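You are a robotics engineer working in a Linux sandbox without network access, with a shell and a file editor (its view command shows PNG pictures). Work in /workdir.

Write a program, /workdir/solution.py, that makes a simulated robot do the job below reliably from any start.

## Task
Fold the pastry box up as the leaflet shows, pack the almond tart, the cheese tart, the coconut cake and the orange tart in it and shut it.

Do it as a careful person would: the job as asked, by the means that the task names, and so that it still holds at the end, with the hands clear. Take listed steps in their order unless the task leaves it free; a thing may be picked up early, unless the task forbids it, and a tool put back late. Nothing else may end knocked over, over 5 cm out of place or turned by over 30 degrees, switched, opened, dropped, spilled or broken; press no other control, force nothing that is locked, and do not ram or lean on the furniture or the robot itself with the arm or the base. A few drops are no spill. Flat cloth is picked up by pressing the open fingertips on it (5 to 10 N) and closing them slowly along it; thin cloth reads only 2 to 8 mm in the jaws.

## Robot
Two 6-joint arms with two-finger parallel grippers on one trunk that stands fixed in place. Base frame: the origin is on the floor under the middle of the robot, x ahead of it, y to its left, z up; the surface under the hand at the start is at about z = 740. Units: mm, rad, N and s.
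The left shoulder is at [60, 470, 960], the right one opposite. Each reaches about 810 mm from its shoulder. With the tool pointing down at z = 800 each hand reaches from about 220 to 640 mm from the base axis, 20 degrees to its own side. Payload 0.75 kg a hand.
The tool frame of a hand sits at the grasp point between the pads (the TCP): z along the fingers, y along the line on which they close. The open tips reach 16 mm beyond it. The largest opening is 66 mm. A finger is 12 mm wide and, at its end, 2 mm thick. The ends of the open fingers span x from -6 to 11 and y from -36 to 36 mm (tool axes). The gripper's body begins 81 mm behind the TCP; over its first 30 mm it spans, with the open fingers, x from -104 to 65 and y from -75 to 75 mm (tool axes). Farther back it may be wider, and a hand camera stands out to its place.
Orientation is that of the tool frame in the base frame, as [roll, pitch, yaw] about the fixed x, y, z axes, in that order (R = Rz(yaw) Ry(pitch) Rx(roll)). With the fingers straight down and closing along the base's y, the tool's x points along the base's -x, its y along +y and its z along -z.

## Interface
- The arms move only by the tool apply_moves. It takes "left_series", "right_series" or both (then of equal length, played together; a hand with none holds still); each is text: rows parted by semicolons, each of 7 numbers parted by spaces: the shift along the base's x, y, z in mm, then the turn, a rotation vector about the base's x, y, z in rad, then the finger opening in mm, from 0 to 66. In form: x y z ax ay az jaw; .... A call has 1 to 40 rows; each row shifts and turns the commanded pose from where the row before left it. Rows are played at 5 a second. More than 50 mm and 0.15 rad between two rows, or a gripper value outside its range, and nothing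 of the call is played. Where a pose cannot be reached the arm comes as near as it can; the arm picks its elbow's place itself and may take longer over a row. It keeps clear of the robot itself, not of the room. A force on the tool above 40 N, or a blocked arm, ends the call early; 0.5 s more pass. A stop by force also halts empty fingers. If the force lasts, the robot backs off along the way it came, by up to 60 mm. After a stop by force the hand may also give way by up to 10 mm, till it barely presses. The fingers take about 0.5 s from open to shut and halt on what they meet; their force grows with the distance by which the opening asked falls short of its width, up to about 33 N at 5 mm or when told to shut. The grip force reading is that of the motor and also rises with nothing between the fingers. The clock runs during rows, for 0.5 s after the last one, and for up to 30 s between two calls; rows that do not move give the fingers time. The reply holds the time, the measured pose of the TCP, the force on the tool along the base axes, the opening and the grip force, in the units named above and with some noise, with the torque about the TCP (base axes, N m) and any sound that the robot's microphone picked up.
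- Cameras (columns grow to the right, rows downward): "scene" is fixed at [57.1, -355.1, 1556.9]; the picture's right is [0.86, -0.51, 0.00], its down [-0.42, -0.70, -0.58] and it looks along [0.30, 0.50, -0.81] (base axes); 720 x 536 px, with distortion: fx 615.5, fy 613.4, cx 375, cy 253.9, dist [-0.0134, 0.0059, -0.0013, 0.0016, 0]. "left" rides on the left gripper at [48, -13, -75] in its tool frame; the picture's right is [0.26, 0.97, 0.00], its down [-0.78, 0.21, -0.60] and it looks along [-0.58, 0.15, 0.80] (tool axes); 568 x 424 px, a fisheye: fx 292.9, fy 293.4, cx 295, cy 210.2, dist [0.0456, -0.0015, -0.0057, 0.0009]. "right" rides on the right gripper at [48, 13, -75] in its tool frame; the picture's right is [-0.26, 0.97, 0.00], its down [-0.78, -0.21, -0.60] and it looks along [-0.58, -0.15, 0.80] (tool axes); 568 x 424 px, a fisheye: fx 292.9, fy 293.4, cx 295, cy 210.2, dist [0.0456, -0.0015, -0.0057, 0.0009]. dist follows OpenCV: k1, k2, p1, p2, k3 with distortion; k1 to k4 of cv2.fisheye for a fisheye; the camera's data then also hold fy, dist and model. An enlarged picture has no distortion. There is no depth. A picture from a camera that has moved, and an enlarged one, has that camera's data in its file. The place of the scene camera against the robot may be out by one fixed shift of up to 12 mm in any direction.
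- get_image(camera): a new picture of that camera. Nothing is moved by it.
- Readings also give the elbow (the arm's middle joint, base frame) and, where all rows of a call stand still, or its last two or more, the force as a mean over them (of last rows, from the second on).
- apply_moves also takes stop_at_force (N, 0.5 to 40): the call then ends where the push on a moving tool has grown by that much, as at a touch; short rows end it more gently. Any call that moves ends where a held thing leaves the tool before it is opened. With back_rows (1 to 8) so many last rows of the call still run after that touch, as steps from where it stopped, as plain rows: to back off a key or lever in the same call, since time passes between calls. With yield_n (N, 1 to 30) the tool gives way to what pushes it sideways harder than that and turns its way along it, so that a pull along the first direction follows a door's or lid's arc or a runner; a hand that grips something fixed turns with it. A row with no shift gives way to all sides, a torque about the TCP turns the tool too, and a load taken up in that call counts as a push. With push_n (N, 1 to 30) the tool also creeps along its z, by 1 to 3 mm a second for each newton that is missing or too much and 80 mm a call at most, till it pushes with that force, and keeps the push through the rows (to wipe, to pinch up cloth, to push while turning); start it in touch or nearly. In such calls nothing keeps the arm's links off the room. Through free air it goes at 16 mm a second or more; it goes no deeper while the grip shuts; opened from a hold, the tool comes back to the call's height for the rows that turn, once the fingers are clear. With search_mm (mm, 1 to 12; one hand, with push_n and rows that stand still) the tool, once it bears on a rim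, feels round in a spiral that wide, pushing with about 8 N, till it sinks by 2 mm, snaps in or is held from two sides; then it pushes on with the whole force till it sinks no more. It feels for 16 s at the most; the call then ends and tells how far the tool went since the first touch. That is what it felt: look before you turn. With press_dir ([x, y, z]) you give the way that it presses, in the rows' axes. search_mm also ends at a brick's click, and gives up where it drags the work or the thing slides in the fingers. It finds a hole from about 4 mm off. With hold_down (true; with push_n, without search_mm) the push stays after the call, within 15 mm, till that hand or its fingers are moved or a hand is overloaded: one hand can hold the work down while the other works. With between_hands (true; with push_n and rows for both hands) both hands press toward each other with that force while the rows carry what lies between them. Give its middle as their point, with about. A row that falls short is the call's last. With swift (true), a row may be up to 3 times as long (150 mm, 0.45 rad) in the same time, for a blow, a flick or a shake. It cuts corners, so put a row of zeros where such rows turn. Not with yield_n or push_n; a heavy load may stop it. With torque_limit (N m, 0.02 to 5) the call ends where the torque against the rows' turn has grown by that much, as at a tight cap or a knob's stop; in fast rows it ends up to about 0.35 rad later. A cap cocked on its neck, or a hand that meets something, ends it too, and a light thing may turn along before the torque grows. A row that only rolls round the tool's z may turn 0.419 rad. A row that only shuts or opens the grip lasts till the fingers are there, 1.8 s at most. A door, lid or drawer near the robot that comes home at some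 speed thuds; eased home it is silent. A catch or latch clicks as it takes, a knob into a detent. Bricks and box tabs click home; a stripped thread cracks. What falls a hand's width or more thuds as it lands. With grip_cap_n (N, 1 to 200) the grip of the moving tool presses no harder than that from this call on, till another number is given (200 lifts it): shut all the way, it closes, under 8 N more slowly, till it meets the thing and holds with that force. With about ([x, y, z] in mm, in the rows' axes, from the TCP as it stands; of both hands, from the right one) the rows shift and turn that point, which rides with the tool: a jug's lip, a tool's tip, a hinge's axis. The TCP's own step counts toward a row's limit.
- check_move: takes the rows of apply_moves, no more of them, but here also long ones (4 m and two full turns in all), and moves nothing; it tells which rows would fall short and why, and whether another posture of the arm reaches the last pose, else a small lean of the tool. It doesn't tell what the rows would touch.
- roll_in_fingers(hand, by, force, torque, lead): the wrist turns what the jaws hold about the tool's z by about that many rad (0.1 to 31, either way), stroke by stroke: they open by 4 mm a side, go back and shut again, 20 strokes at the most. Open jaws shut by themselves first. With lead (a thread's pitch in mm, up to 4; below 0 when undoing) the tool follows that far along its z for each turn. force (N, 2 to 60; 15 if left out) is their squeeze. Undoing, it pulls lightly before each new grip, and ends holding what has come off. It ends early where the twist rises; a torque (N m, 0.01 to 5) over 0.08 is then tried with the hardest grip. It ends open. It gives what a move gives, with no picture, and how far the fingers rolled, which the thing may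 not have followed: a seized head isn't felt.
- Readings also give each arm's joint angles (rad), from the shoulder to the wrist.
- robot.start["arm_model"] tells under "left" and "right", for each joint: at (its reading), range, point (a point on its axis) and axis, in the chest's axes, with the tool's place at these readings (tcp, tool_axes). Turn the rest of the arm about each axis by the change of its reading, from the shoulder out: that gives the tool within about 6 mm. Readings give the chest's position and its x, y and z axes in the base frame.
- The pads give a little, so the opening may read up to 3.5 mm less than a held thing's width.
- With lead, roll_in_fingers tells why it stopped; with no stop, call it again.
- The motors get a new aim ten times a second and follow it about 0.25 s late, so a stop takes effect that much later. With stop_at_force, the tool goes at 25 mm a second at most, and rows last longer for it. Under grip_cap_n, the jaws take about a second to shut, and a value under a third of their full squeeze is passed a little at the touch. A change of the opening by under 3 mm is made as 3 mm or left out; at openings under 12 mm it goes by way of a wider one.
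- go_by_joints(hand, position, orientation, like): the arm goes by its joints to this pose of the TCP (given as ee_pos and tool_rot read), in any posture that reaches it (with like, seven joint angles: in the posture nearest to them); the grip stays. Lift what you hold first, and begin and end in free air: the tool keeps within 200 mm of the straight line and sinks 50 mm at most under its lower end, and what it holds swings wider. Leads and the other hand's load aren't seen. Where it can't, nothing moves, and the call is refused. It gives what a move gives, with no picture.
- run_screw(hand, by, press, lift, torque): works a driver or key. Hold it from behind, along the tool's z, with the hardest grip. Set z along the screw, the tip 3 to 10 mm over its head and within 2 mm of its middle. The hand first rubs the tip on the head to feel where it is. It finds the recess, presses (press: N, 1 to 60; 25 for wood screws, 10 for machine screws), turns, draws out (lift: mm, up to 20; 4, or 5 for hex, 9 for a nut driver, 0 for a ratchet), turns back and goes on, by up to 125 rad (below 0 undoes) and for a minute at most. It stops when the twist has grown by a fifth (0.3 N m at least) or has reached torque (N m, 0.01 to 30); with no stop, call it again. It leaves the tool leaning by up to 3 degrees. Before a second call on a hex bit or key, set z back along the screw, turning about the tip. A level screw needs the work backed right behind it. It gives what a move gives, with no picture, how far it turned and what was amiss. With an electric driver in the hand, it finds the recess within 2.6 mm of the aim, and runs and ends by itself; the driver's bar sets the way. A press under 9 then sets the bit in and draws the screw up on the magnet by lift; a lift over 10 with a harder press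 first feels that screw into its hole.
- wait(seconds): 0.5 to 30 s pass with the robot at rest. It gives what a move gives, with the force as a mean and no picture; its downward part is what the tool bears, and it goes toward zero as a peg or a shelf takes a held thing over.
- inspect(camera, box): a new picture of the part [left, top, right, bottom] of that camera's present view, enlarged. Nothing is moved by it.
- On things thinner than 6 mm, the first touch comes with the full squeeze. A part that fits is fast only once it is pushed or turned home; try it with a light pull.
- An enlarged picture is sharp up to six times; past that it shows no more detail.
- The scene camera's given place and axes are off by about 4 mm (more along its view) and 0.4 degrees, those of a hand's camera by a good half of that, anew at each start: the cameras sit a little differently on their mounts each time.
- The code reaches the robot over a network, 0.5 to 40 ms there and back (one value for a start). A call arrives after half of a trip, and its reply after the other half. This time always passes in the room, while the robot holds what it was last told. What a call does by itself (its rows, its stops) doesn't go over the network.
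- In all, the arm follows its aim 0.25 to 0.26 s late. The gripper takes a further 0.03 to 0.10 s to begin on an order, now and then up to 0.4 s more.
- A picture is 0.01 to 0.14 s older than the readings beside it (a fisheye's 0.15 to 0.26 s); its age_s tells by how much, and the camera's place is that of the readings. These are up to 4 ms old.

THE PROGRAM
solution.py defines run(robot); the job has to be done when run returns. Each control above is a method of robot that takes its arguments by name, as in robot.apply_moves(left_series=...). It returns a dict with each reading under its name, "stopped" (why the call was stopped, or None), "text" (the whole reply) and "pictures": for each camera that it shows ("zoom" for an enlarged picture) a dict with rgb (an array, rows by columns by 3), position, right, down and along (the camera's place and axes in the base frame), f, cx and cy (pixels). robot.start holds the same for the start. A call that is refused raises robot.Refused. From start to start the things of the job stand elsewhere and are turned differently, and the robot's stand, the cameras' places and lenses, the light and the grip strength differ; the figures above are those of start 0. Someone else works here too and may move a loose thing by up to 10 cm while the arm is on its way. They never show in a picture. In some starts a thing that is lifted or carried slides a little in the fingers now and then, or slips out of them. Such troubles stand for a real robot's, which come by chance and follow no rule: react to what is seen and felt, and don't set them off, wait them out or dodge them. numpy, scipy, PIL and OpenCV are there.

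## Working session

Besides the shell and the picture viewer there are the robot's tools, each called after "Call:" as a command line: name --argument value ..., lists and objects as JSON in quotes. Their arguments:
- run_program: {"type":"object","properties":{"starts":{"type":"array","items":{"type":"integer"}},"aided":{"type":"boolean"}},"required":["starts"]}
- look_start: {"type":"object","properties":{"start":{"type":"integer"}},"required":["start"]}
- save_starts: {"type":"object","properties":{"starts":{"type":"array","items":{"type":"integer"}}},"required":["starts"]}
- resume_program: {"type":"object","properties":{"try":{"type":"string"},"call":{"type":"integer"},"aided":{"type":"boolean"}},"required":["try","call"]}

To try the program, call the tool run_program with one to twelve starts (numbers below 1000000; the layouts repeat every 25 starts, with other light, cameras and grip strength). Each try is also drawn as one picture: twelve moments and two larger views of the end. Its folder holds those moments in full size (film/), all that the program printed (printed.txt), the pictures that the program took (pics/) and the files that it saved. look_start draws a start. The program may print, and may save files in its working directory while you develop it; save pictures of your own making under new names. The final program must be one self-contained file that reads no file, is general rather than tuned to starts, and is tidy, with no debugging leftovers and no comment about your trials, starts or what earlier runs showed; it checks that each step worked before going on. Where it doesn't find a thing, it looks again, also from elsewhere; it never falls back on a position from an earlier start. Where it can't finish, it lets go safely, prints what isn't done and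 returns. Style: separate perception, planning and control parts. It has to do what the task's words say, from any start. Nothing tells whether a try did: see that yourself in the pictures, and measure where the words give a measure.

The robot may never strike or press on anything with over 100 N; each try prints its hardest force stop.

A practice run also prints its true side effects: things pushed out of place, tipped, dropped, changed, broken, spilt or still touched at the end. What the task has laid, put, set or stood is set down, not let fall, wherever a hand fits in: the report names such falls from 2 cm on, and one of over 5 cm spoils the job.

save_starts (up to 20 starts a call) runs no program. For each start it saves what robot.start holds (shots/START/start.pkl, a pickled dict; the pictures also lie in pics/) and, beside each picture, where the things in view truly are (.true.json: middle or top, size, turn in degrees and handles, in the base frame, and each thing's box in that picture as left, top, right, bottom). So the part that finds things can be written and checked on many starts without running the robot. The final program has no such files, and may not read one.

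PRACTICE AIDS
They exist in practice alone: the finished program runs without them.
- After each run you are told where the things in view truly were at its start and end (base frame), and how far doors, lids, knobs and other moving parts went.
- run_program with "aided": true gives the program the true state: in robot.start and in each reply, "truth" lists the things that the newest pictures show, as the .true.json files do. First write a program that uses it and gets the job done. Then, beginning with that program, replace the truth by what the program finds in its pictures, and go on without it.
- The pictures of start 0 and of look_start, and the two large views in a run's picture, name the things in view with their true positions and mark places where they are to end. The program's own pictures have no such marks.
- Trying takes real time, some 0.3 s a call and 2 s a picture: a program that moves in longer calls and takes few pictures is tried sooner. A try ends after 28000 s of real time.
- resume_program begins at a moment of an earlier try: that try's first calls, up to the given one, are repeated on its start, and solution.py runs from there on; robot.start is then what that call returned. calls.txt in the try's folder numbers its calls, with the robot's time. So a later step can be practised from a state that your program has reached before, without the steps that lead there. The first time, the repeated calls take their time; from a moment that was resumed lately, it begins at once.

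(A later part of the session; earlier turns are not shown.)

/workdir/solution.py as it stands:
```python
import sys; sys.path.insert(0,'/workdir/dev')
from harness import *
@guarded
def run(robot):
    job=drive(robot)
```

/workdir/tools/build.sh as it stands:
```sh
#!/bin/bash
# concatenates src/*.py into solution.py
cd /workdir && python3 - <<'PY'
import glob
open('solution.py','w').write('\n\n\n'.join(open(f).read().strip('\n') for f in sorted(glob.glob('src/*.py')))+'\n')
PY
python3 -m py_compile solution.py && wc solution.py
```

Call:
run_program --starts '[152,115,102,126,136,137,143,135]' --aided true

```text
start 152: the program ran to its end; ended at 1223 s after 672 calls; force stops 0; side effects: none; picture: runs/091_start152/film.png
truly, at the start (base frame, mm): pastry box middle [382.0, 119.0, 741.0], turned -63.0 degrees; almond tart middle [345.0, -190.0, 755.0], turned 0.0 degrees; pastry box inside top [386.0, 121.0, 743.0], turned -63.0 degrees; cheese tart middle [345.0, -280.0, 755.0], turned 40.0 degrees; coconut cake middle [445.0, -190.0, 755.0], turned 80.0 degrees; orange tart middle [445.0, -280.0, 755.0], turned 120.0 degrees; small baking tray middle [395.0, -235.0, 745.0], turned -90.0 degrees; pastry box front wall middle [296.0, 76.0, 741.0], turned to 0.0 degrees (shut 90.0, open 0.0); pastry box right front ear middle [350.0, -31.0, 741.0], turned to -0.0 degrees (shut 90.0, open 0.0); pastry box right outer wall middle [438.0, 8.0, 741.0], turned to 0.0 degrees (shut 90.0, open 0.0); pastry box right wall top middle [453.0, -22.0, 741.0], turned to 0.0 degrees (shut 90.0, open 0.0); pastry box right inner wall middle [468.0, -52.0, 741.0], turned to 0.0 degrees (shut 90.0, open 0.0); pastry box back wall middle [469.0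, 163.0, 741.0], turned to -0.0 degrees (shut 90.0, open 0.0); pastry box left front ear middle [243.0, 184.0, 741.0], turned to -0.0 degrees (shut 90.0, open 0.0); pastry box right back ear middle [521.0, 55.0, 741.0], turned to 0.0 degrees (shut 90.0, open 0.0); pastry box left outer wall middle [327.0, 230.0, 741.0], turned to 0.0 degrees (shut 90.0, open 0.0)
truly, at the end (base frame, mm): pastry box middle [315.0, 71.0, 741.0], turned -1.0 degrees; pastry box inside top [316.0, 75.0, 743.0], turned -1.0 degrees; coconut cake middle [350.0, 102.0, 754.0], turned 78.0 degrees; orange tart middle [286.0, 99.0, 754.0], turned 151.0 degrees; red staff t-shirt middle [438.0, -487.0, 784.0], its own corners (two of the hem, then the upper outer ends) [[429.0, -393.0, 744.0], [457.0, -497.0, 742.0], [308.0, -406.0, 752.0], [497.0, -417.0, 741.0]], the middle of its top edge [405.0, -598.0, 745.0], 12% lying open; small baking tray middle [395.0, -235.0, 745.0], turned -90.0 degrees
truly, parts that move: pastry box front wall turns from 90 (shut) to 0 (open) degrees: 0 at the start, 0 to 150.3 on the way, 89.2 at the end; pastry box right front ear turns from 90 (shut) to 0 (open) degrees: -0 at the start, -36.8 to 149.8 on the way, 89.6 at the end; pastry box right outer wall turns from 90 (shut) to 0 (open) degrees: 0 at the start, -0.9 to 90.4 on the way, 89.6 at the end; pastry box right wall top turns from 90 (shut) to 0 (open) degrees: 0 at the start, -0.4 to 99.1 on the way, 93.3 at the end; pastry box right inner wall turns from 90 (shut) to 0 (open) degrees: 0 at the start, 0 to 106.5 on the way, 86.1 at the end; pastry box back wall turns from 90 (shut) to 0 (open) degrees: -0 at the start, -0 to 155.3 on the way, 91.2 at the end; pastry box left front ear turns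 from 90 (shut) to 0 (open) degrees: -0 at the start, -37.5 to 146.7 on the way, 89.6 at the end; pastry box right back ear turns from 90 (shut) to 0 (open) degrees: 0 at the start, -56 to 144.1 on the way, 89.6 at the end

start 115: the program ran to its end; ended at 1189 s after 674 calls; force stops 0; side effects: none; picture: runs/091_start115/film.png
truly, at the start (base frame, mm): pastry box middle [331.0, 312.0, 741.0], turned -93.0 degrees; almond tart middle [394.0, -14.0, 755.0], turned -82.0 degrees; pastry box inside top [335.0, 311.0, 743.0], turned -93.0 degrees; cheese tart middle [305.0, -26.0, 755.0], turned -42.0 degrees; coconut cake middle [408.0, -113.0, 755.0], turned -2.0 degrees; orange tart middle [319.0, -125.0, 755.0], turned 38.0 degrees; small baking tray middle [356.0, -70.0, 745.0], turned -172.0 degrees; pastry box back wall middle [428.0, 307.0, 741.0], turned to -0.0 degrees (shut 90.0, open 0.0); pastry box right inner wall middle [323.0, 121.0, 741.0], turned to 0.0 degrees (shut 90.0, open 0.0); pastry box right back ear middle [422.0, 188.0, 741.0], turned to 0.0 degrees (shut 90.0, open 0.0); pastry box lid middle [524.0, 303.0, 741.0], turned to 0.0 degrees (shut 90.0, open 0.0); pastry box right wall top middle [324.0, 154.0, 741.0], turned to 0.0 degrees (shut 90.0, open 0.0); pastry box right lid wing middle [521.0, 198.0, 741.0], turned to 0.0 degrees (shut 90.0, open 0.0); pastry box left back ear middle [432.0, 427.0, 741.0], turned to 0.0 degrees (shut 90.0, open 0.0); pastry box right outer wall middle [326.0, 188.0, 741.0], turned to 0.0 degrees (shut 90.0, open 0.0); pastry box left lid wing middle [530.0, 408.0, 741.0], turned to 0.0 degrees (shut 90.0, open 0.0)
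truly, at the end (base frame, mm): pastry box middle [292.0, 101.0, 741.0], turned 4.0 degrees; pastry box inside top [292.0, 105.0, 743.0], turned 4.0 degrees; cheese tart middle [256.0, 134.0, 754.0], turned -41.0 degrees; coconut cake middle [324.0, 75.0, 754.0], turned 37.0 degrees; orange tart middle [260.0, 73.0, 754.0], turned 85.0 degrees; red staff t-shirt middle [388.0, -337.0, 784.0], its own corners (two of the hem, then the upper outer ends) [[379.0, -243.0, 744.0], [407.0, -347.0, 742.0], [258.0, -256.0, 752.0], [447.0, -267.0, 741.0]], the middle of its top edge [355.0, -448.0, 745.0], 12% lying open
truly, parts that move: pastry box back wall turns from 90 (shut) to 0 (open) degrees: -0 at the start, -0 to 149.4 on the way, 91 at the end; pastry box right inner wall turns from 90 (shut) to 0 (open) degrees: 0 at the start, 0 to 110 on the way, 85.9 at the end; pastry box right back ear turns from 90 (shut) to 0 (open) degrees: 0 at the start, -33.7 to 146 on the way, 89.6 at the end; pastry box lid turns from 90 (shut) to 0 (open) degrees: 0 at the start, -32.2 to 91 on the way, 91 at the end; pastry box right wall top turns from 90 (shut) to 0 (open) degrees: 0 at the start, -0.2 to 99.4 on the way, 93.5 at the end; pastry box right lid wing turns from 90 (shut) to 0 (open) degrees: 0 at the start, 0 to 158.2 on the way, 92.3 at the end; pastry box left back ear turns from 90 (shut) to 0 (open) degrees: 0 at the start, -34.7 to 147.3 on the way, 89.6 at the end; pastry box right outer wall turns from 90 (shut) to 0 (open) degrees: 0 at the start, -2.6 to 90.4 on the way, 89.6 at the end

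start 102: the program ran to its end; ended at 1223 s after 684 calls; force stops 0; side effects: none; picture: runs/091_start102/film.png
truly, at the start (base frame, mm): pastry box middle [382.0, 119.0, 741.0], turned -63.0 degrees; almond tart middle [345.0, -190.0, 755.0], turned 0.0 degrees; pastry box inside top [386.0, 121.0, 743.0], turned -63.0 degrees; cheese tart middle [345.0, -280.0, 755.0], turned 40.0 degrees; coconut cake middle [445.0, -190.0, 755.0], turned 80.0 degrees; orange tart middle [445.0, -280.0, 755.0], turned 120.0 degrees; red staff t-shirt middle [438.0, -487.0, 784.0], its own corners (two of the hem, then the upper outer ends) [[429.0, -393.0, 744.0], [457.0, -497.0, 742.0], [308.0, -406.0, 752.0], [497.0, -417.0, 741.0]], the middle of its top edge [405.0, -598.0, 745.0], 12% lying open; small baking tray middle [395.0, -235.0, 745.0], turned -90.0 degrees; pastry box front wall middle [296.0, 76.0, 741.0], turned to 0.0 degrees (shut 90.0, open 0.0); pastry box right front ear middle [350.0, -31.0, 741.0], turned to -0.0 degrees (shut 90.0, open 0.0); pastry box right outer wall middle [438.0, 8.0, 741.0], turned to 0.0 degrees (shut 90.0, open 0.0); pastry box right wall top middle [453.0, -22.0, 741.0], turned to 0.0 degrees (shut 90.0, open 0.0); pastry box right inner wall middle [468.0, -52.0, 741.0], turned to 0.0 degrees (shut 90.0, open 0.0); pastry box back wall middle [469.0, 163.0, 741.0], turned to -0.0 degrees (shut 90.0, open 0.0); pastry box right back ear middle [521.0, 55.0, 741.0], turned to 0.0 degrees (shut 90.0, open 0.0); pastry box left front ear middle [243.0, 184.0, 741.0], turned to -0.0 degrees (shut 90.0, open 0.0)
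truly, at the end (base frame, mm): pastry box middle [319.0, 71.0, 741.0], turned -1.0 degrees; pastry box inside top [319.0, 75.0, 743.0], turned -1.0 degrees; coconut cake middle [350.0, 97.0, 754.0], turned 76.0 degrees; orange tart middle [287.0, 102.0, 754.0], turned 152.0 degrees; red staff t-shirt middle [438.0, -487.0, 784.0], its own corners (two of the hem, then the upper outer ends) [[429.0, -393.0, 744.0], [457.0, -497.0, 742.0], [308.0, -406.0, 752.0], [497.0, -417.0, 741.0]], the middle of its top edge [405.0, -598.0, 745.0], 12% lying open; small baking tray middle [395.0, -235.0, 745.0], turned -90.0 degrees
truly, parts that move: pastry box front wall turns from 90 (shut) to 0 (open) degrees: 0 at the start, 0 to 153 on the way, 89.1 at the end; pastry box right front ear turns from 90 (shut) to 0 (open) degrees: -0 at the start, -47.2 to 145 on the way, 89.6 at the end; pastry box right outer wall turns from 90 (shut) to 0 (open) degrees: 0 at the start, -2.6 to 90.3 on the way, 89.6 at the end; pastry box right wall top turns from 90 (shut) to 0 (open) degrees: 0 at the start, -0.6 to 99 on the way, 93.4 at the end; pastry box right inner wall turns from 90 (shut) to 0 (open) degrees: 0 at the start, 0 to 109.7 on the way, 85.9 at the end; pastry box back wall turns from 90 (shut) to 0 (open) degrees: -0 at the start, -0 to 154 on the way, 91.2 at the end; pastry box right back ear turns from 90 (shut) to 0 (open) degrees: 0 at the start, -51.3 to 146 on the way, 89.6 at the end; pastry box left front ear turns from 90 (shut) to 0 (open) degrees: -0 at the start, -47.6 to 148.1 on the way, 89.6 at the end

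start 126: the program ran to its end; ended at 1221 s after 679 calls; force stops 0; side effects: none; picture: runs/091_start126/film.png
truly, at the start (base frame, mm): pastry box middle [311.0, 190.0, 741.0], turned -53.0 degrees; almond tart middle [358.0, -209.0, 755.0], turned 111.0 degrees; pastry box inside top [314.0, 192.0, 743.0], turned -53.0 degrees; cheese tart middle [443.0, -177.0, 755.0], turned 151.0 degrees; coconut cake middle [323.0, -116.0, 755.0], turned -169.0 degrees; orange tart middle [407.0, -83.0, 755.0], turned -129.0 degrees; pastry box right outer wall middle [386.0, 90.0, 741.0], turned to 0.0 degrees (shut 90.0, open 0.0); pastry box right front ear middle [306.0, 36.0, 741.0], turned to -0.0 degrees (shut 90.0, open 0.0); pastry box right wall top middle [406.0, 63.0, 741.0], turned to 0.0 degrees (shut 90.0, open 0.0); pastry box front wall middle [234.0, 132.0, 741.0], turned to 0.0 degrees (shut 90.0, open 0.0); small baking tray middle [383.0, -146.0, 745.0], turned 21.0 degrees; pastry box right inner wall middle [426.0, 37.0, 741.0], turned to 0.0 degrees (shut 90.0, open 0.0); pastry box right back ear middle [460.0, 151.0, 741.0], turned to 0.0 degrees (shut 90.0, open 0.0); pastry box back wall middle [389.0, 248.0, 741.0], turned to -0.0 degrees (shut 90.0, open 0.0); pastry box left outer wall middle [237.0, 289.0, 741.0], turned to 0.0 degrees (shut 90.0, open 0.0); pastry box left front ear middle [163.0, 228.0, 741.0], turned to -0.0 degrees (shut 90.0, open 0.0)
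truly, at the end (base frame, mm): pastry box middle [314.0, 91.0, 741.0], turned 1.0 degrees; pastry box inside top [314.0, 95.0, 743.0], turned 1.0 degrees; cheese tart middle [280.0, 123.0, 754.0], turned 176.0 degrees; coconut cake middle [346.0, 64.0, 754.0], turned -136.0 degrees; red staff t-shirt middle [388.0, -387.0, 784.0], its own corners (two of the hem, then the upper outer ends) [[379.0, -293.0, 744.0], [407.0, -397.0, 742.0], [258.0, -306.0, 752.0], [447.0, -317.0, 741.0]], the middle of its top edge [355.0, -498.0, 745.0], 12% lying open; small baking tray middle [383.0, -147.0, 745.0], turned 21.0 degrees
truly, parts that move: pastry box right outer wall turns from 90 (shut) to 0 (open) degrees: 0 at the start, -2.8 to 90.4 on the way, 89.6 at the end; pastry box right front ear turns from 90 (shut) to 0 (open) degrees: -0 at the start, -40.8 to 147.4 on the way, 89.6 at the end; pastry box right wall top turns from 90 (shut) to 0 (open) degrees: 0 at the start, -0.3 to 99.3 on the way, 93.1 at the end; pastry box front wall turns from 90 (shut) to 0 (open) degrees: 0 at the start, 0 to 151.3 on the way, 89.1 at the end; pastry box right inner wall turns from 90 (shut) to 0 (open) degrees: 0 at the start, 0 to 110 on the way, 86.2 at the end; pastry box right back ear turns from 90 (shut) to 0 (open) degrees: 0 at the start, -61 to 143.4 on the way, 89.6 at the end; pastry box back wall turns from 90 (shut) to 0 (open) degrees: -0 at the start, -0.1 to 156.8 on the way, 91.2 at the end; pastry box left outer wall turns from 90 (shut) to 0 (open) degrees: 0 at the start, 0 to 90.4 on the way, 89.6 at the end

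start 136: the program ran to its end; ended at 1253 s after 695 calls; force stops 0; side effects: none; picture: runs/091_start136/film.png
truly, at the start (base frame, mm): pastry box middle [394.0, 248.0, 741.0], turned -79.0 degrees; almond tart middle [399.0, -73.0, 755.0], turned -7.0 degrees; pastry box inside top [398.0, 249.0, 743.0], turned -79.0 degrees; cheese tart middle [388.0, -163.0, 755.0], turned 33.0 degrees; coconut cake middle [498.0, -85.0, 755.0], turned 73.0 degrees; orange tart middle [487.0, -175.0, 755.0], turned 113.0 degrees; small baking tray middle [443.0, -124.0, 745.0], turned -97.0 degrees; pastry box right inner wall middle [429.0, 61.0, 741.0], turned to 0.0 degrees (shut 90.0, open 0.0); pastry box right front ear middle [322.0, 113.0, 741.0], turned to -0.0 degrees (shut 90.0, open 0.0); pastry box right wall top middle [423.0, 93.0, 741.0], turned to 0.0 degrees (shut 90.0, open 0.0); pastry box right outer wall middle [417.0, 127.0, 741.0], turned to 0.0 degrees (shut 90.0, open 0.0); pastry box front wall middle [299.0, 231.0, 741.0], turned to 0.0 degrees (shut 90.0, open 0.0); red staff t-shirt middle [438.0, -387.0, 784.0], its own corners (two of the hem, then the upper outer ends) [[429.0, -293.0, 744.0], [457.0, -397.0, 742.0], [308.0, -306.0, 752.0], [497.0, -317.0, 741.0]], the middle of its top edge [405.0, -498.0, 745.0], 12% lying open; pastry box right back ear middle [510.0, 148.0, 741.0], turned to 0.0 degrees (shut 90.0, open 0.0); pastry box left front ear middle [278.0, 349.0, 741.0], turned to -0.0 degrees (shut 90.0, open 0.0); pastry box back wall middle [490.0, 266.0, 741.0], turned to -0.0 degrees (shut 90.0, open 0.0)
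truly, at the end (base frame, mm): pastry box middle [311.0, 88.0, 741.0], turned -4.0 degrees; pastry box inside top [311.0, 92.0, 743.0], turned -4.0 degrees; coconut cake middle [345.0, 121.0, 754.0], turned 85.0 degrees; orange tart middle [277.0, 64.0, 754.0], turned 170.0 degrees; red staff t-shirt middle [438.0, -387.0, 784.0], its own corners (two of the hem, then the upper outer ends) [[429.0, -293.0, 744.0], [457.0, -397.0, 742.0], [308.0, -306.0, 752.0], [497.0, -317.0, 741.0]], the middle of its top edge [405.0, -498.0, 745.0], 12% lying open
truly, parts that move: pastry box right inner wall turns from 90 (shut) to 0 (open) degrees: 0 at the start, 0 to 109.7 on the way, 86 at the end; pastry box right front ear turns from 90 (shut) to 0 (open) degrees: -0 at the start, -28.2 to 146.9 on the way, 89.6 at the end; pastry box right wall top turns from 90 (shut) to 0 (open) degrees: 0 at the start, -0.2 to 98.4 on the way, 93.3 at the end; pastry box right outer wall turns from 90 (shut) to 0 (open) degrees: 0 at the start, -1.1 to 90.4 on the way, 89.6 at the end; pastry box front wall turns from 90 (shut) to 0 (open) degrees: 0 at the start, 0 to 148.4 on the way, 89.4 at the end; pastry box right back ear turns from 90 (shut) to 0 (open) degrees: 0 at the start, -40.7 to 151 on the way, 89.6 at the end; pastry box left front ear turns from 90 (shut) to 0 (open) degrees: -0 at the start, -29.6 to 149.1 on the way, 89.6 at the end; pastry box back wall turns from 90 (shut) to 0 (open) degrees: -0 at the start, -0 to 151.1 on the way, 91 at the end

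start 137: the program ran to its end; ended at 1181 s after 651 calls; force stops 0; side effects: none; picture: runs/091_start137/film.png
truly, at the start (base frame, mm): pastry box middle [370.0, 218.0, 741.0], turned -67.0 degrees; almond tart middle [325.0, -68.0, 755.0], turned -4.0 degrees; pastry box inside top [374.0, 219.0, 743.0], turned -67.0 degrees; cheese tart middle [319.0, -157.0, 755.0], turned 36.0 degrees; coconut cake middle [425.0, -74.0, 755.0], turned 76.0 degrees; orange tart middle [419.0, -164.0, 755.0], turned 116.0 degrees; small baking tray middle [372.0, -116.0, 745.0], turned -94.0 degrees; pastry box front wall middle [281.0, 180.0, 741.0], turned to 0.0 degrees (shut 90.0, open 0.0); pastry box right outer wall middle [418.0, 103.0, 741.0], turned to 0.0 degrees (shut 90.0, open 0.0); pastry box back wall middle [460.0, 255.0, 741.0], turned to -0.0 degrees (shut 90.0, open 0.0); pastry box right front ear middle [328.0, 70.0, 741.0], turned to -0.0 degrees (shut 90.0, open 0.0); pastry box right wall top middle [431.0, 72.0, 741.0], turned to 0.0 degrees (shut 90.0, open 0.0); pastry box right back ear middle [505.0, 144.0, 741.0], turned to 0.0 degrees (shut 90.0, open 0.0); pastry box left outer wall middle [322.0, 332.0, 741.0], turned to 0.0 degrees (shut 90.0, open 0.0); pastry box right inner wall middle [444.0, 41.0, 741.0], turned to 0.0 degrees (shut 90.0, open 0.0); pastry box left front ear middle [235.0, 291.0, 741.0], turned to -0.0 degrees (shut 90.0, open 0.0)
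truly, at the end (base frame, mm): pastry box middle [322.0, 86.0, 741.0], turned -5.0 degrees; almond tart middle [291.0, 125.0, 754.0], turned -6.0 degrees; pastry box inside top [323.0, 90.0, 743.0], turned -5.0 degrees; cheese tart middle [286.0, 68.0, 754.0], turned 77.0 degrees; red staff t-shirt middle [438.0, -387.0, 784.0], its own corners (two of the hem, then the upper outer ends) [[429.0, -293.0, 744.0], [457.0, -397.0, 742.0], [308.0, -306.0, 752.0], [497.0, -317.0, 741.0]], the middle of its top edge [405.0, -498.0, 745.0], 12% lying open
truly, parts that move: pastry box front wall turns from 90 (shut) to 0 (open) degrees: 0 at the start, 0 to 152.3 on the way, 89.4 at the end; pastry box right outer wall turns from 90 (shut) to 0 (open) degrees: 0 at the start, -0.3 to 90.4 on the way, 89.6 at the end; pastry box back wall turns from 90 (shut) to 0 (open) degrees: -0 at the start, -0.1 to 153 on the way, 90.7 at the end; pastry box right front ear turns from 90 (shut) to 0 (open) degrees: -0 at the start, -44.4 to 145.4 on the way, 89.6 at the end; pastry box right wall top turns from 90 (shut) to 0 (open) degrees: 0 at the start, -0.5 to 98.9 on the way, 92.9 at the end; pastry box right back ear turns from 90 (shut) to 0 (open) degrees: 0 at the start, -47.8 to 150.6 on the way, 89.6 at the end; pastry box left outer wall turns from 90 (shut) to 0 (open) degrees: 0 at the start, 0 to 90.4 on the way, 89.6 at the end; pastry box right inner wall turns from 90 (shut) to 0 (open) degrees: 0 at the start, 0 to 110.3 on the way, 86.4 at the end

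start 143: the program ran to its end; ended at 1193 s after 688 calls; force stops 0; side effects: none; picture: runs/091_start143/film.png
truly, at the start (base frame, mm): pastry box middle [337.0, 141.0, 741.0], turned -116.0 degrees; almond tart middle [423.0, -168.0, 755.0], turned -66.0 degrees; pastry box inside top [341.0, 139.0, 743.0], turned -116.0 degrees; cheese tart middle [341.0, -204.0, 755.0], turned -26.0 degrees; coconut cake middle [463.0, -260.0, 755.0], turned 14.0 degrees; orange tart middle [381.0, -296.0, 755.0], turned 54.0 degrees; small baking tray middle [402.0, -232.0, 745.0], turned -156.0 degrees; pastry box right back ear middle [370.0, -9.0, 741.0], turned to 0.0 degrees (shut 90.0, open 0.0); pastry box right outer wall middle [282.0, 30.0, 741.0], turned to 0.0 degrees (shut 90.0, open 0.0); pastry box back wall middle [424.0, 98.0, 741.0], turned to -0.0 degrees (shut 90.0, open 0.0); pastry box right wall top middle [267.0, -1.0, 741.0], turned to 0.0 degrees (shut 90.0, open 0.0); pastry box right inner wall middle [253.0, -31.0, 741.0], turned to 0.0 degrees (shut 90.0, open 0.0); pastry box right lid wing middle [465.0, -39.0, 741.0], turned to 0.0 degrees (shut 90.0, open 0.0); pastry box right front ear middle [198.0, 76.0, 741.0], turned to -0.0 degrees (shut 90.0, open 0.0); pastry box lid middle [510.0, 56.0, 741.0], turned to 0.0 degrees (shut 90.0, open 0.0); red staff t-shirt middle [388.0, -487.0, 784.0], its own corners (two of the hem, then the upper outer ends) [[379.0, -393.0, 744.0], [407.0, -497.0, 742.0], [258.0, -406.0, 752.0], [447.0, -417.0, 741.0]], the middle of its top edge [355.0, -598.0, 745.0], 12% lying open
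truly, at the end (base frame, mm): pastry box middle [322.0, 78.0, 741.0], turned -1.0 degrees; pastry box inside top [322.0, 82.0, 743.0], turned -1.0 degrees; coconut cake middle [292.0, 114.0, 754.0], turned 43.0 degrees; red staff t-shirt middle [388.0, -487.0, 784.0], its own corners (two of the hem, then the upper outer ends) [[379.0, -393.0, 744.0], [407.0, -497.0, 742.0], [258.0, -406.0, 752.0], [447.0, -417.0, 741.0]], the middle of its top edge [355.0, -598.0, 745.0], 12% lying open; small baking tray middle [402.0, -232.0, 745.0], turned -156.0 degrees
truly, parts that move: pastry box right back ear turns from 90 (shut) to 0 (open) degrees: 0 at the start, -35.6 to 151.4 on the way, 89.6 at the end; pastry box right outer wall turns from 90 (shut) to 0 (open) degrees: 0 at the start, -3.1 to 90.4 on the way, 89.6 at the end; pastry box back wall turns from 90 (shut) to 0 (open) degrees: -0 at the start, -0 to 149.9 on the way, 91.1 at the end; pastry box right wall top turns from 90 (shut) to 0 (open) degrees: 0 at the start, -0.2 to 99.2 on the way, 93.7 at the end; pastry box right inner wall turns from 90 (shut) to 0 (open) degrees: 0 at the start, 0 to 110 on the way, 85.7 at the end; pastry box right lid wing turns from 90 (shut) to 0 (open) degrees: 0 at the start, 0 to 158.4 on the way, 94.5 at the end; pastry box right front ear turns from 90 (shut) to 0 (open) degrees: -0 at the start, -47.6 to 143.7 on the way, 89.6 at the end; pastry box lid turns from 90 (shut) to 0 (open) degrees: 0 at the start, -33.4 to 90.9 on the way, 90.9 at the end

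start 135: the program ran to its end; ended at 1162 s after 639 calls; force stops 0; side effects: none; picture: runs/091_start135/film.png
truly, at the start (base frame, mm): pastry box middle [317.0, 126.0, 741.0], turned -70.0 degrees; almond tart middle [247.0, -181.0, 755.0], turned 12.0 degrees; pastry box inside top [320.0, 127.0, 743.0], turned -70.0 degrees; cheese tart middle [265.0, -269.0, 755.0], turned 52.0 degrees; coconut cake middle [345.0, -160.0, 755.0], turned 92.0 degrees; orange tart middle [363.0, -248.0, 755.0], turned 132.0 degrees; red staff t-shirt middle [388.0, -437.0, 784.0], its own corners (two of the hem, then the upper outer ends) [[379.0, -343.0, 744.0], [407.0, -447.0, 742.0], [258.0, -356.0, 752.0], [447.0, -367.0, 741.0]], the middle of its top edge [355.0, -548.0, 745.0], 12% lying open; small baking tray middle [305.0, -215.0, 745.0], turned -78.0 degrees; pastry box right front ear middle [267.0, -20.0, 741.0], turned to -0.0 degrees (shut 90.0, open 0.0); pastry box front wall middle [226.0, 93.0, 741.0], turned to 0.0 degrees (shut 90.0, open 0.0); pastry box right outer wall middle [359.0, 9.0, 741.0], turned to 0.0 degrees (shut 90.0, open 0.0); pastry box right wall top middle [370.0, -23.0, 741.0], turned to 0.0 degrees (shut 90.0, open 0.0); pastry box right inner wall middle [381.0, -54.0, 741.0], turned to 0.0 degrees (shut 90.0, open 0.0); pastry box right back ear middle [447.0, 45.0, 741.0], turned to 0.0 degrees (shut 90.0, open 0.0); pastry box back wall middle [408.0, 158.0, 741.0], turned to -0.0 degrees (shut 90.0, open 0.0); pastry box left front ear middle [186.0, 206.0, 741.0], turned to -0.0 degrees (shut 90.0, open 0.0)
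truly, at the end (base frame, mm): pastry box middle [328.0, 72.0, 741.0], turned 0.0 degrees; almond tart middle [359.0, 47.0, 754.0], turned -83.0 degrees; pastry box inside top [328.0, 76.0, 743.0], turned 0.0 degrees; cheese tart middle [297.0, 52.0, 754.0], turned -16.0 degrees; red staff t-shirt middle [388.0, -437.0, 784.0], its own corners (two of the hem, then the upper outer ends) [[379.0, -343.0, 744.0], [407.0, -447.0, 742.0], [258.0, -356.0, 752.0], [447.0, -367.0, 741.0]], the middle of its top edge [355.0, -548.0, 745.0], 12% lying open; small baking tray middle [305.0, -215.0, 745.0], turned -78.0 degrees
truly, parts that move: pastry box right front ear turns from 90 (shut) to 0 (open) degrees: -0 at the start, -32.4 to 142.9 on the way, 89.6 at the end; pastry box front wall turns from 90 (shut) to 0 (open) degrees: 0 at the start, 0 to 149.3 on the way, 89.1 at the end; pastry box right outer wall turns from 90 (shut) to 0 (open) degrees: 0 at the start, -0.4 to 90.4 on the way, 89.6 at the end; pastry box right wall top turns from 90 (shut) to 0 (open) degrees: 0 at the start, -0.4 to 98.9 on the way, 93.1 at the end; pastry box right inner wall turns from 90 (shut) to 0 (open) degrees: 0 at the start, 0 to 109.7 on the way, 86.2 at the end; pastry box right back ear turns from 90 (shut) to 0 (open) degrees: 0 at the start, -50.7 to 154.7 on the way, 89.6 at the end; pastry box back wall turns from 90 (shut) to 0 (open) degrees: -0 at the start, -0 to 153.8 on the way, 91.2 at the end; pastry box left front ear turns from 90 (shut) to 0 (open) degrees: -0 at the start, -33.3 to 148.5 on the way, 89.6 at the end
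```

```bash
cd /workdir; python3 tools/walls.py 091 | cut -c1-130; python3 tools/sides.py 091 12 | cut -c1-200; grep -c Trouble runs/091*/printed.txt; grep -h Trouble runs/091*/printed.txt | cut -c1-160; tail -qn1 runs/091*/printed.txt | cut -c1-100
```

```text
091/102  dx 5 B [154.0] 92.5 seen 92 | F [151.9] 91.4 seen 93 | B7 84.4 81/0 89/0 88/0 
091/115  dx 8 B [149.4] 88.9 seen 89 | F [149.2] 89.1 seen 91 | B7 81.6 89/0 88/0 
091/126  dx -3 B [156.8] 95.3 seen 95 | F [151.3] 90.3 seen 90 | B7 84.0 89/0 
091/135  dx 1 B [153.8] 92.3 seen 92 | F [149.3] 89.1 seen 89 | B7 87.1 85/0 84/0 91/0 
091/136  dx 7 B [151.1] 90.3 seen 90 | F [148.4] 88.6 seen 88 | B7 85.7 84/0 90/0 
091/137  dx -3 B [153.0] 91.7 seen 91 | F [152.3] 90.9 seen 90 | B7 85.6 83/0 90/0 
091/143  dx 2 B [149.9] 89.2 seen 90 | F [153.1] 91.4 seen 94 | B7 82.3 81/0 89/0 
091/152  dx 3 B [155.3] 93.8 seen 93 | F [150.3] 89.8 seen 92 | B7 84.9 82/0 90/0 87/0 
091/102 L mi30 z19,j26,99/59 z21,j20,86/80 z25,j8,72/108^2 CLICK
091/102 R mi33 z17,j28,99/58 z19,j9,70/110 CLICK
091/115 L mi34 z19,j27,99/60 z22,j20,88/77 z26,j16,77/92^3 z28,j14,73/99^3 z20,j14,72/102 z17,j15,72/102 z14,j15,72/102 z11,j15,72/102 z11,j40,72/102 z19,j40,72/102 z20,j9,72/109 z20,j9,74/106
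091/115 R mi31 z18,j26,99/59 z19,j19,86/80 z21,j9,70/110 CLICK
091/126 L mi40 z19,j26,99/60 z24,j14,72/102 z24,j8,72/109 CLICK
091/126 R mi35 z19,j27,99/58 z22,j8,70/110 z20,j9,79/102 CLICK
091/135 L mi39 z20,j26,99/60 z23,j8,70/110 z22,j8,71/109 CLICK
091/135 R mi36 z17,j27,99/59 z20,j8,70/110 CLICK
091/136 L mi29 z18,j27,99/59 z21,j18,81/86 z23,j8,70/110^2 CLICK
091/136 R mi37 z18,j24,98/61 z21,j8,70/110 z20,j9,80/100 CLICK
091/137 L mi36 z20,j27,99/59 z25,j8,72/109 CLICK
091/137 R mi34 z19,j28,99/58 z20,j8,70/110 z20,j9,75/105 CLICK
091/143 L mi30 z20,j26,99/59 z25,j10,69/110 z23,j8,72/108 z23,j8,72/108 CLICK
091/143 R mi37 z19,j25,99/59 z22,j8,70/110 z21,j9,79/102 CLICK
091/152 L mi33 z19,j26,99/60 z23,j16,78/92^2 z26,j8,70/110^4 z21,j9,80/100 CLICK
091/152 R mi44 z18,j28,99/60 z21,j8,74/106 CLICK
runs/091_start102/printed.txt:0
runs/091_start115/printed.txt:0
runs/091_start126/printed.txt:1
runs/091_start135/printed.txt:0
runs/091_start136/printed.txt:1
runs/091_start137/printed.txt:0
runs/091_start143/printed.txt:0
runs/091_start152/printed.txt:0
Trouble in bringing the flat box into reach: the crease of the left back ear stands at 3 degrees.
Trouble in packing the cheese tart: the pastry is no longer where it was.
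                                                                                                    
                                                                                                    
                                                                                                    
                                                                                                    
                                                                                                    
                                                                                                    
                                                                                                    
                                                                                                    
```

```bash
cd /workdir && tools/build.sh && python3 -m pyflakes solution.py 2>&1 | head; python3 -c "import ast;ast.parse(open('/workdir/solution.py').read())"; wc solution.py; awk 'length>130' solution.py | wc -l; grep -nE "open\(|pickle|truth|/workdir" solution.py; cp -r src bak/src_091; cp solution.py bak/solution_092.py; head -30 solution.py; df -h /workdir | tail -1
```

```text
  2152  11917 100560 solution.py
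python3.13: No module named pyflakes
  2152  11917 100560 solution.py
2
import copy
import itertools
import re
from collections import namedtuple
from contextlib import contextmanager, suppress
from functools import partial

import cv2
import numpy as np
from scipy import ndimage
from scipy.spatial import ConvexHull, KDTree
from scipy.spatial.transform import Rotation

# ---------------------------------------------------------------------------
# Geometry
# ---------------------------------------------------------------------------

EX, EY, EZ = np.eye(3)
rad, deg = np.radians, np.degrees


class Failed(Exception):
    """A step of the job could not be done."""


class Unreachable(Failed):
    """A planned pose lies outside what the arm can do."""


def vec(*values):
/dev/vda        252G  6.4G   75G   8% /
```

Call:
run_program --starts '[200,202,207,209,215,220,222,223,224,226,236,243]'

```text
start 200: the program ran to its end; ended at 1263 s after 693 calls; force stops 0; side effects: none; picture: runs/092_start200/film.png
truly, at the start (base frame, mm): pastry box middle [307.0, 180.0, 741.0], turned -90.0 degrees; almond tart middle [473.0, -130.0, 755.0], turned -84.0 degrees; pastry box inside top [311.0, 180.0, 743.0], turned -90.0 degrees; cheese tart middle [383.0, -140.0, 755.0], turned -44.0 degrees; coconut cake middle [484.0, -229.0, 755.0], turned -4.0 degrees; orange tart middle [395.0, -239.0, 755.0], turned 36.0 degrees; pastry box back wall middle [404.0, 181.0, 741.0], turned to -0.0 degrees (shut 90.0, open 0.0); pastry box right outer wall middle [308.0, 56.0, 741.0], turned to 0.0 degrees (shut 90.0, open 0.0); pastry box front wall middle [210.0, 180.0, 741.0], turned to 0.0 degrees (shut 90.0, open 0.0); pastry box right back ear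 middle [404.0, 61.0, 741.0], turned to 0.0 degrees (shut 90.0, open 0.0); pastry box right wall top middle [308.0, 22.0, 741.0], turned to 0.0 degrees (shut 90.0, open 0.0); pastry box right front ear middle [212.0, 60.0, 741.0], turned to -0.0 degrees (shut 90.0, open 0.0); small baking tray middle [434.0, -185.0, 745.0], turned -174.0 degrees; pastry box left outer wall middle [306.0, 304.0, 741.0], turned to 0.0 degrees (shut 90.0, open 0.0); pastry box right inner wall middle [308.0, -11.0, 741.0], turned to 0.0 degrees (shut 90.0, open 0.0); pastry box left back ear middle [402.0, 300.0, 741.0], turned to 0.0 degrees (shut 90.0, open 0.0)
truly, at the end (base frame, mm): pastry box middle [327.0, 70.0, 741.0], turned -1.0 degrees; almond tart middle [359.0, 107.0, 754.0], turned -87.0 degrees; pastry box inside top [327.0, 74.0, 743.0], turned -1.0 degrees; coconut cake middle [294.0, 107.0, 754.0], turned 22.0 degrees; red staff t-shirt middle [388.0, -437.0, 784.0], its own corners (two of the hem, then the upper outer ends) [[379.0, -343.0, 744.0], [407.0, -447.0, 742.0], [258.0, -356.0, 752.0], [447.0, -367.0, 741.0]], the middle of its top edge [355.0, -548.0, 745.0], 12% lying open; small baking tray middle [434.0, -185.0, 745.0], turned -174.0 degrees
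truly, parts that move: pastry box back wall turns from 90 (shut) to 0 (open) degrees: -0 at the start, -0.1 to 155.8 on the way, 91.2 at the end; pastry box right outer wall turns from 90 (shut) to 0 (open) degrees: 0 at the start, -0.3 to 90.4 on the way, 89.6 at the end; pastry box front wall turns from 90 (shut) to 0 (open) degrees: 0 at the start, 0 to 153.6 on the way, 89.2 at the end; pastry box right back ear turns from 90 (shut) to 0 (open) degrees: 0 at the start, -57.7 to 149.3 on the way, 89.6 at the end; pastry box right wall top turns from 90 (shut) to 0 (open) degrees: 0 at the start, -0.3 to 99.4 on the way, 93.3 at the end; pastry box right front ear turns from 90 (shut) to 0 (open) degrees: -0 at the start, -49.4 to 145.6 on the way, 89.6 at the end; pastry box left outer wall turns from 90 (shut) to 0 (open) degrees: 0 at the start, 0 to 90.4 on the way, 89.6 at the end; pastry box right inner wall turns from 90 (shut) to 0 (open) degrees: 0 at the start, 0 to 109.8 on the way, 86.1 at the end
The box is folded, packed and shut.

start 202: the program ran to its end; ended at 1194 s after 650 calls; force stops 0; side effects: none; picture: runs/092_start202/film.png
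truly, at the start (base frame, mm): pastry box middle [382.0, 119.0, 741.0], turned -63.0 degrees; almond tart middle [345.0, -190.0, 755.0], turned 0.0 degrees; pastry box inside top [386.0, 121.0, 743.0], turned -63.0 degrees; cheese tart middle [345.0, -280.0, 755.0], turned 40.0 degrees; coconut cake middle [445.0, -190.0, 755.0], turned 80.0 degrees; orange tart middle [445.0, -280.0, 755.0], turned 120.0 degrees; small baking tray middle [395.0, -235.0, 745.0], turned -90.0 degrees; pastry box right front ear middle [350.0, -31.0, 741.0], turned to -0.0 degrees (shut 90.0, open 0.0); pastry box front wall middle [296.0, 76.0, 741.0], turned to 0.0 degrees (shut 90.0, open 0.0); pastry box right inner wall middle [468.0, -52.0, 741.0], turned to 0.0 degrees (shut 90.0, open 0.0); pastry box right wall top middle [453.0, -22.0, 741.0], turned to 0.0 degrees (shut 90.0, open 0.0); pastry box right outer wall middle [438.0, 8.0, 741.0], turned to 0.0 degrees (shut 90.0, open 0.0); pastry box left front ear middle [243.0, 184.0, 741.0], turned to -0.0 degrees (shut 90.0, open 0.0); red staff t-shirt middle [438.0, -487.0, 784.0], its own corners (two of the hem, then the upper outer ends) [[429.0, -393.0, 744.0], [457.0, -497.0, 742.0], [308.0, -406.0, 752.0], [497.0, -417.0, 741.0]], the middle of its top edge [405.0, -598.0, 745.0], 12% lying open; pastry box left outer wall middle [327.0, 230.0, 741.0], turned to 0.0 degrees (shut 90.0, open 0.0); pastry box left wall top middle [311.0, 260.0, 741.0], turned to 0.0 degrees (shut 90.0, open 0.0)
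truly, at the end (base frame, mm): pastry box middle [313.0, 64.0, 741.0], turned -2.0 degrees; pastry box inside top [313.0, 68.0, 743.0], turned -2.0 degrees; coconut cake middle [346.0, 92.0, 754.0], turned 76.0 degrees; orange tart middle [282.0, 97.0, 754.0], turned 151.0 degrees; red staff t-shirt middle [438.0, -487.0, 784.0], its own corners (two of the hem, then the upper outer ends) [[429.0, -393.0, 744.0], [457.0, -497.0, 742.0], [308.0, -406.0, 752.0], [497.0, -417.0, 741.0]], the middle of its top edge [405.0, -598.0, 745.0], 12% lying open; small baking tray middle [395.0, -235.0, 745.0], turned -90.0 degrees
truly, parts that move: pastry box right front ear turns from 90 (shut) to 0 (open) degrees: -0 at the start, -43.9 to 142.5 on the way, 89.6 at the end; pastry box front wall turns from 90 (shut) to 0 (open) degrees: 0 at the start, 0 to 152.1 on the way, 89.3 at the end; pastry box right inner wall turns from 90 (shut) to 0 (open) degrees: 0 at the start, 0 to 110.1 on the way, 86.2 at the end; pastry box right wall top turns from 90 (shut) to 0 (open) degrees: 0 at the start, -0.4 to 99.2 on the way, 93.1 at the end; pastry box right outer wall turns from 90 (shut) to 0 (open) degrees: 0 at the start, -1.2 to 90.4 on the way, 89.6 at the end; pastry box left front ear turns from 90 (shut) to 0 (open) degrees: -0 at the start, -44.4 to 147.3 on the way, 89.6 at the end; pastry box left outer wall turns from 90 (shut) to 0 (open) degrees: 0 at the start, 0 to 90.4 on the way, 89.6 at the end; pastry box left wall top turns from 90 (shut) to 0 (open) degrees: 0 at the start, 0 to 99.5 on the way, 93.3 at the end
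The box is folded, packed and shut.

start 207: the program ran to its end; ended at 1152 s after 655 calls; force stops 0; side effects: none; picture: runs/092_start207/film.png
truly, at the start (base frame, mm): pastry box middle [371.0, 314.0, 741.0], turned -122.0 degrees; almond tart middle [505.0, -91.0, 755.0], turned -150.0 degrees; pastry box inside top [374.0, 312.0, 743.0], turned -122.0 degrees; cheese tart middle [460.0, -13.0, 755.0], turned -110.0 degrees; coconut cake middle [418.0, -141.0, 755.0], turned -70.0 degrees; orange tart middle [373.0, -63.0, 755.0], turned -30.0 degrees; pastry box right outer wall middle [306.0, 209.0, 741.0], turned to 0.0 degrees (shut 90.0, open 0.0); pastry box right wall top middle [288.0, 180.0, 741.0], turned to 0.0 degrees (shut 90.0, open 0.0); pastry box right back ear middle [390.0, 162.0, 741.0], turned to 0.0 degrees (shut 90.0, open 0.0); pastry box right inner wall middle [271.0, 151.0, 741.0], turned to 0.0 degrees (shut 90.0, open 0.0); pastry box back wall middle [454.0, 263.0, 741.0], turned to -0.0 degrees (shut 90.0, open 0.0); pastry box right front ear middle [227.0, 262.0, 741.0], turned to -0.0 degrees (shut 90.0, open 0.0); pastry box front wall middle [288.0, 365.0, 741.0], turned to 0.0 degrees (shut 90.0, open 0.0); pastry box right lid wing middle [482.0, 123.0, 741.0], turned to 0.0 degrees (shut 90.0, open 0.0); pastry box lid middle [535.0, 214.0, 741.0], turned to 0.0 degrees (shut 90.0, open 0.0); pastry box left outer wall middle [436.0, 420.0, 741.0], turned to 0.0 degrees (shut 90.0, open 0.0)
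truly, at the end (base frame, mm): pastry box middle [302.0, 96.0, 741.0], turned 4.0 degrees; almond tart middle [268.0, 130.0, 754.0], turned -108.0 degrees; pastry box inside top [302.0, 100.0, 743.0], turned 4.0 degrees; cheese tart middle [333.0, 134.0, 754.0], turned -97.0 degrees; orange tart middle [336.0, 75.0, 754.0], turned 6.0 degrees; red staff t-shirt middle [388.0, -337.0, 784.0], its own corners (two of the hem, then the upper outer ends) [[379.0, -243.0, 744.0], [407.0, -347.0, 742.0], [258.0, -256.0, 752.0], [447.0, -267.0, 741.0]], the middle of its top edge [355.0, -448.0, 745.0], 12% lying open
truly, parts that move: pastry box right outer wall turns from 90 (shut) to 0 (open) degrees: 0 at the start, -2 to 90.4 on the way, 89.6 at the end; pastry box right wall top turns from 90 (shut) to 0 (open) degrees: 0 at the start, -0.4 to 99.1 on the way, 92.9 at the end; pastry box right back ear turns from 90 (shut) to 0 (open) degrees: 0 at the start, -39.5 to 145.6 on the way, 89.6 at the end; pastry box right inner wall turns from 90 (shut) to 0 (open) degrees: 0 at the start, 0 to 110.3 on the way, 86.4 at the end; pastry box back wall turns from 90 (shut) to 0 (open) degrees: -0 at the start, -0 to 150.8 on the way, 91.2 at the end; pastry box right front ear turns from 90 (shut) to 0 (open) degrees: -0 at the start, -39.8 to 147.1 on the way, 89.6 at the end; pastry box front wall turns from 90 (shut) to 0 (open) degrees: 0 at the start, 0 to 151.1 on the way, 89.1 at the end; pastry box right lid wing turns from 90 (shut) to 0 (open) degrees: 0 at the start, -0.1 to 156.7 on the way, 92.6 at the end
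The box is folded, packed and shut.

start 209: the program ran to its end; ended at 1258 s after 731 calls; force stops 0; side effects: none; picture: runs/092_start209/film.png
truly, at the start (base frame, mm): pastry box middle [392.0, 125.0, 741.0], turned -62.0 degrees; almond tart middle [490.0, -197.0, 755.0], turned -9.0 degrees; pastry box inside top [396.0, 127.0, 743.0], turned -62.0 degrees; cheese tart middle [476.0, -286.0, 755.0], turned 31.0 degrees; coconut cake middle [589.0, -213.0, 755.0], turned 71.0 degrees; orange tart middle [574.0, -302.0, 755.0], turned 111.0 degrees; red staff t-shirt middle [488.0, -487.0, 784.0], its own corners (two of the hem, then the upper outer ends) [[479.0, -393.0, 744.0], [507.0, -497.0, 742.0], [358.0, -406.0, 752.0], [547.0, -417.0, 741.0]], the middle of its top edge [455.0, -598.0, 745.0], 12% lying open; pastry box front wall middle [307.0, 80.0, 741.0], turned to 0.0 degrees (shut 90.0, open 0.0); pastry box right front ear middle [363.0, -25.0, 741.0], turned to -0.0 degrees (shut 90.0, open 0.0); pastry box right outer wall middle [450.0, 16.0, 741.0], turned to 0.0 degrees (shut 90.0, open 0.0); small baking tray middle [532.0, -250.0, 745.0], turned -99.0 degrees; pastry box left front ear middle [252.0, 187.0, 741.0], turned to -0.0 degrees (shut 90.0, open 0.0); pastry box right wall top middle [466.0, -14.0, 741.0], turned to 0.0 degrees (shut 90.0, open 0.0); pastry box left outer wall middle [335.0, 235.0, 741.0], turned to 0.0 degrees (shut 90.0, open 0.0); pastry box back wall middle [478.0, 171.0, 741.0], turned to -0.0 degrees (shut 90.0, open 0.0); pastry box right inner wall middle [481.0, -44.0, 741.0], turned to 0.0 degrees (shut 90.0, open 0.0)
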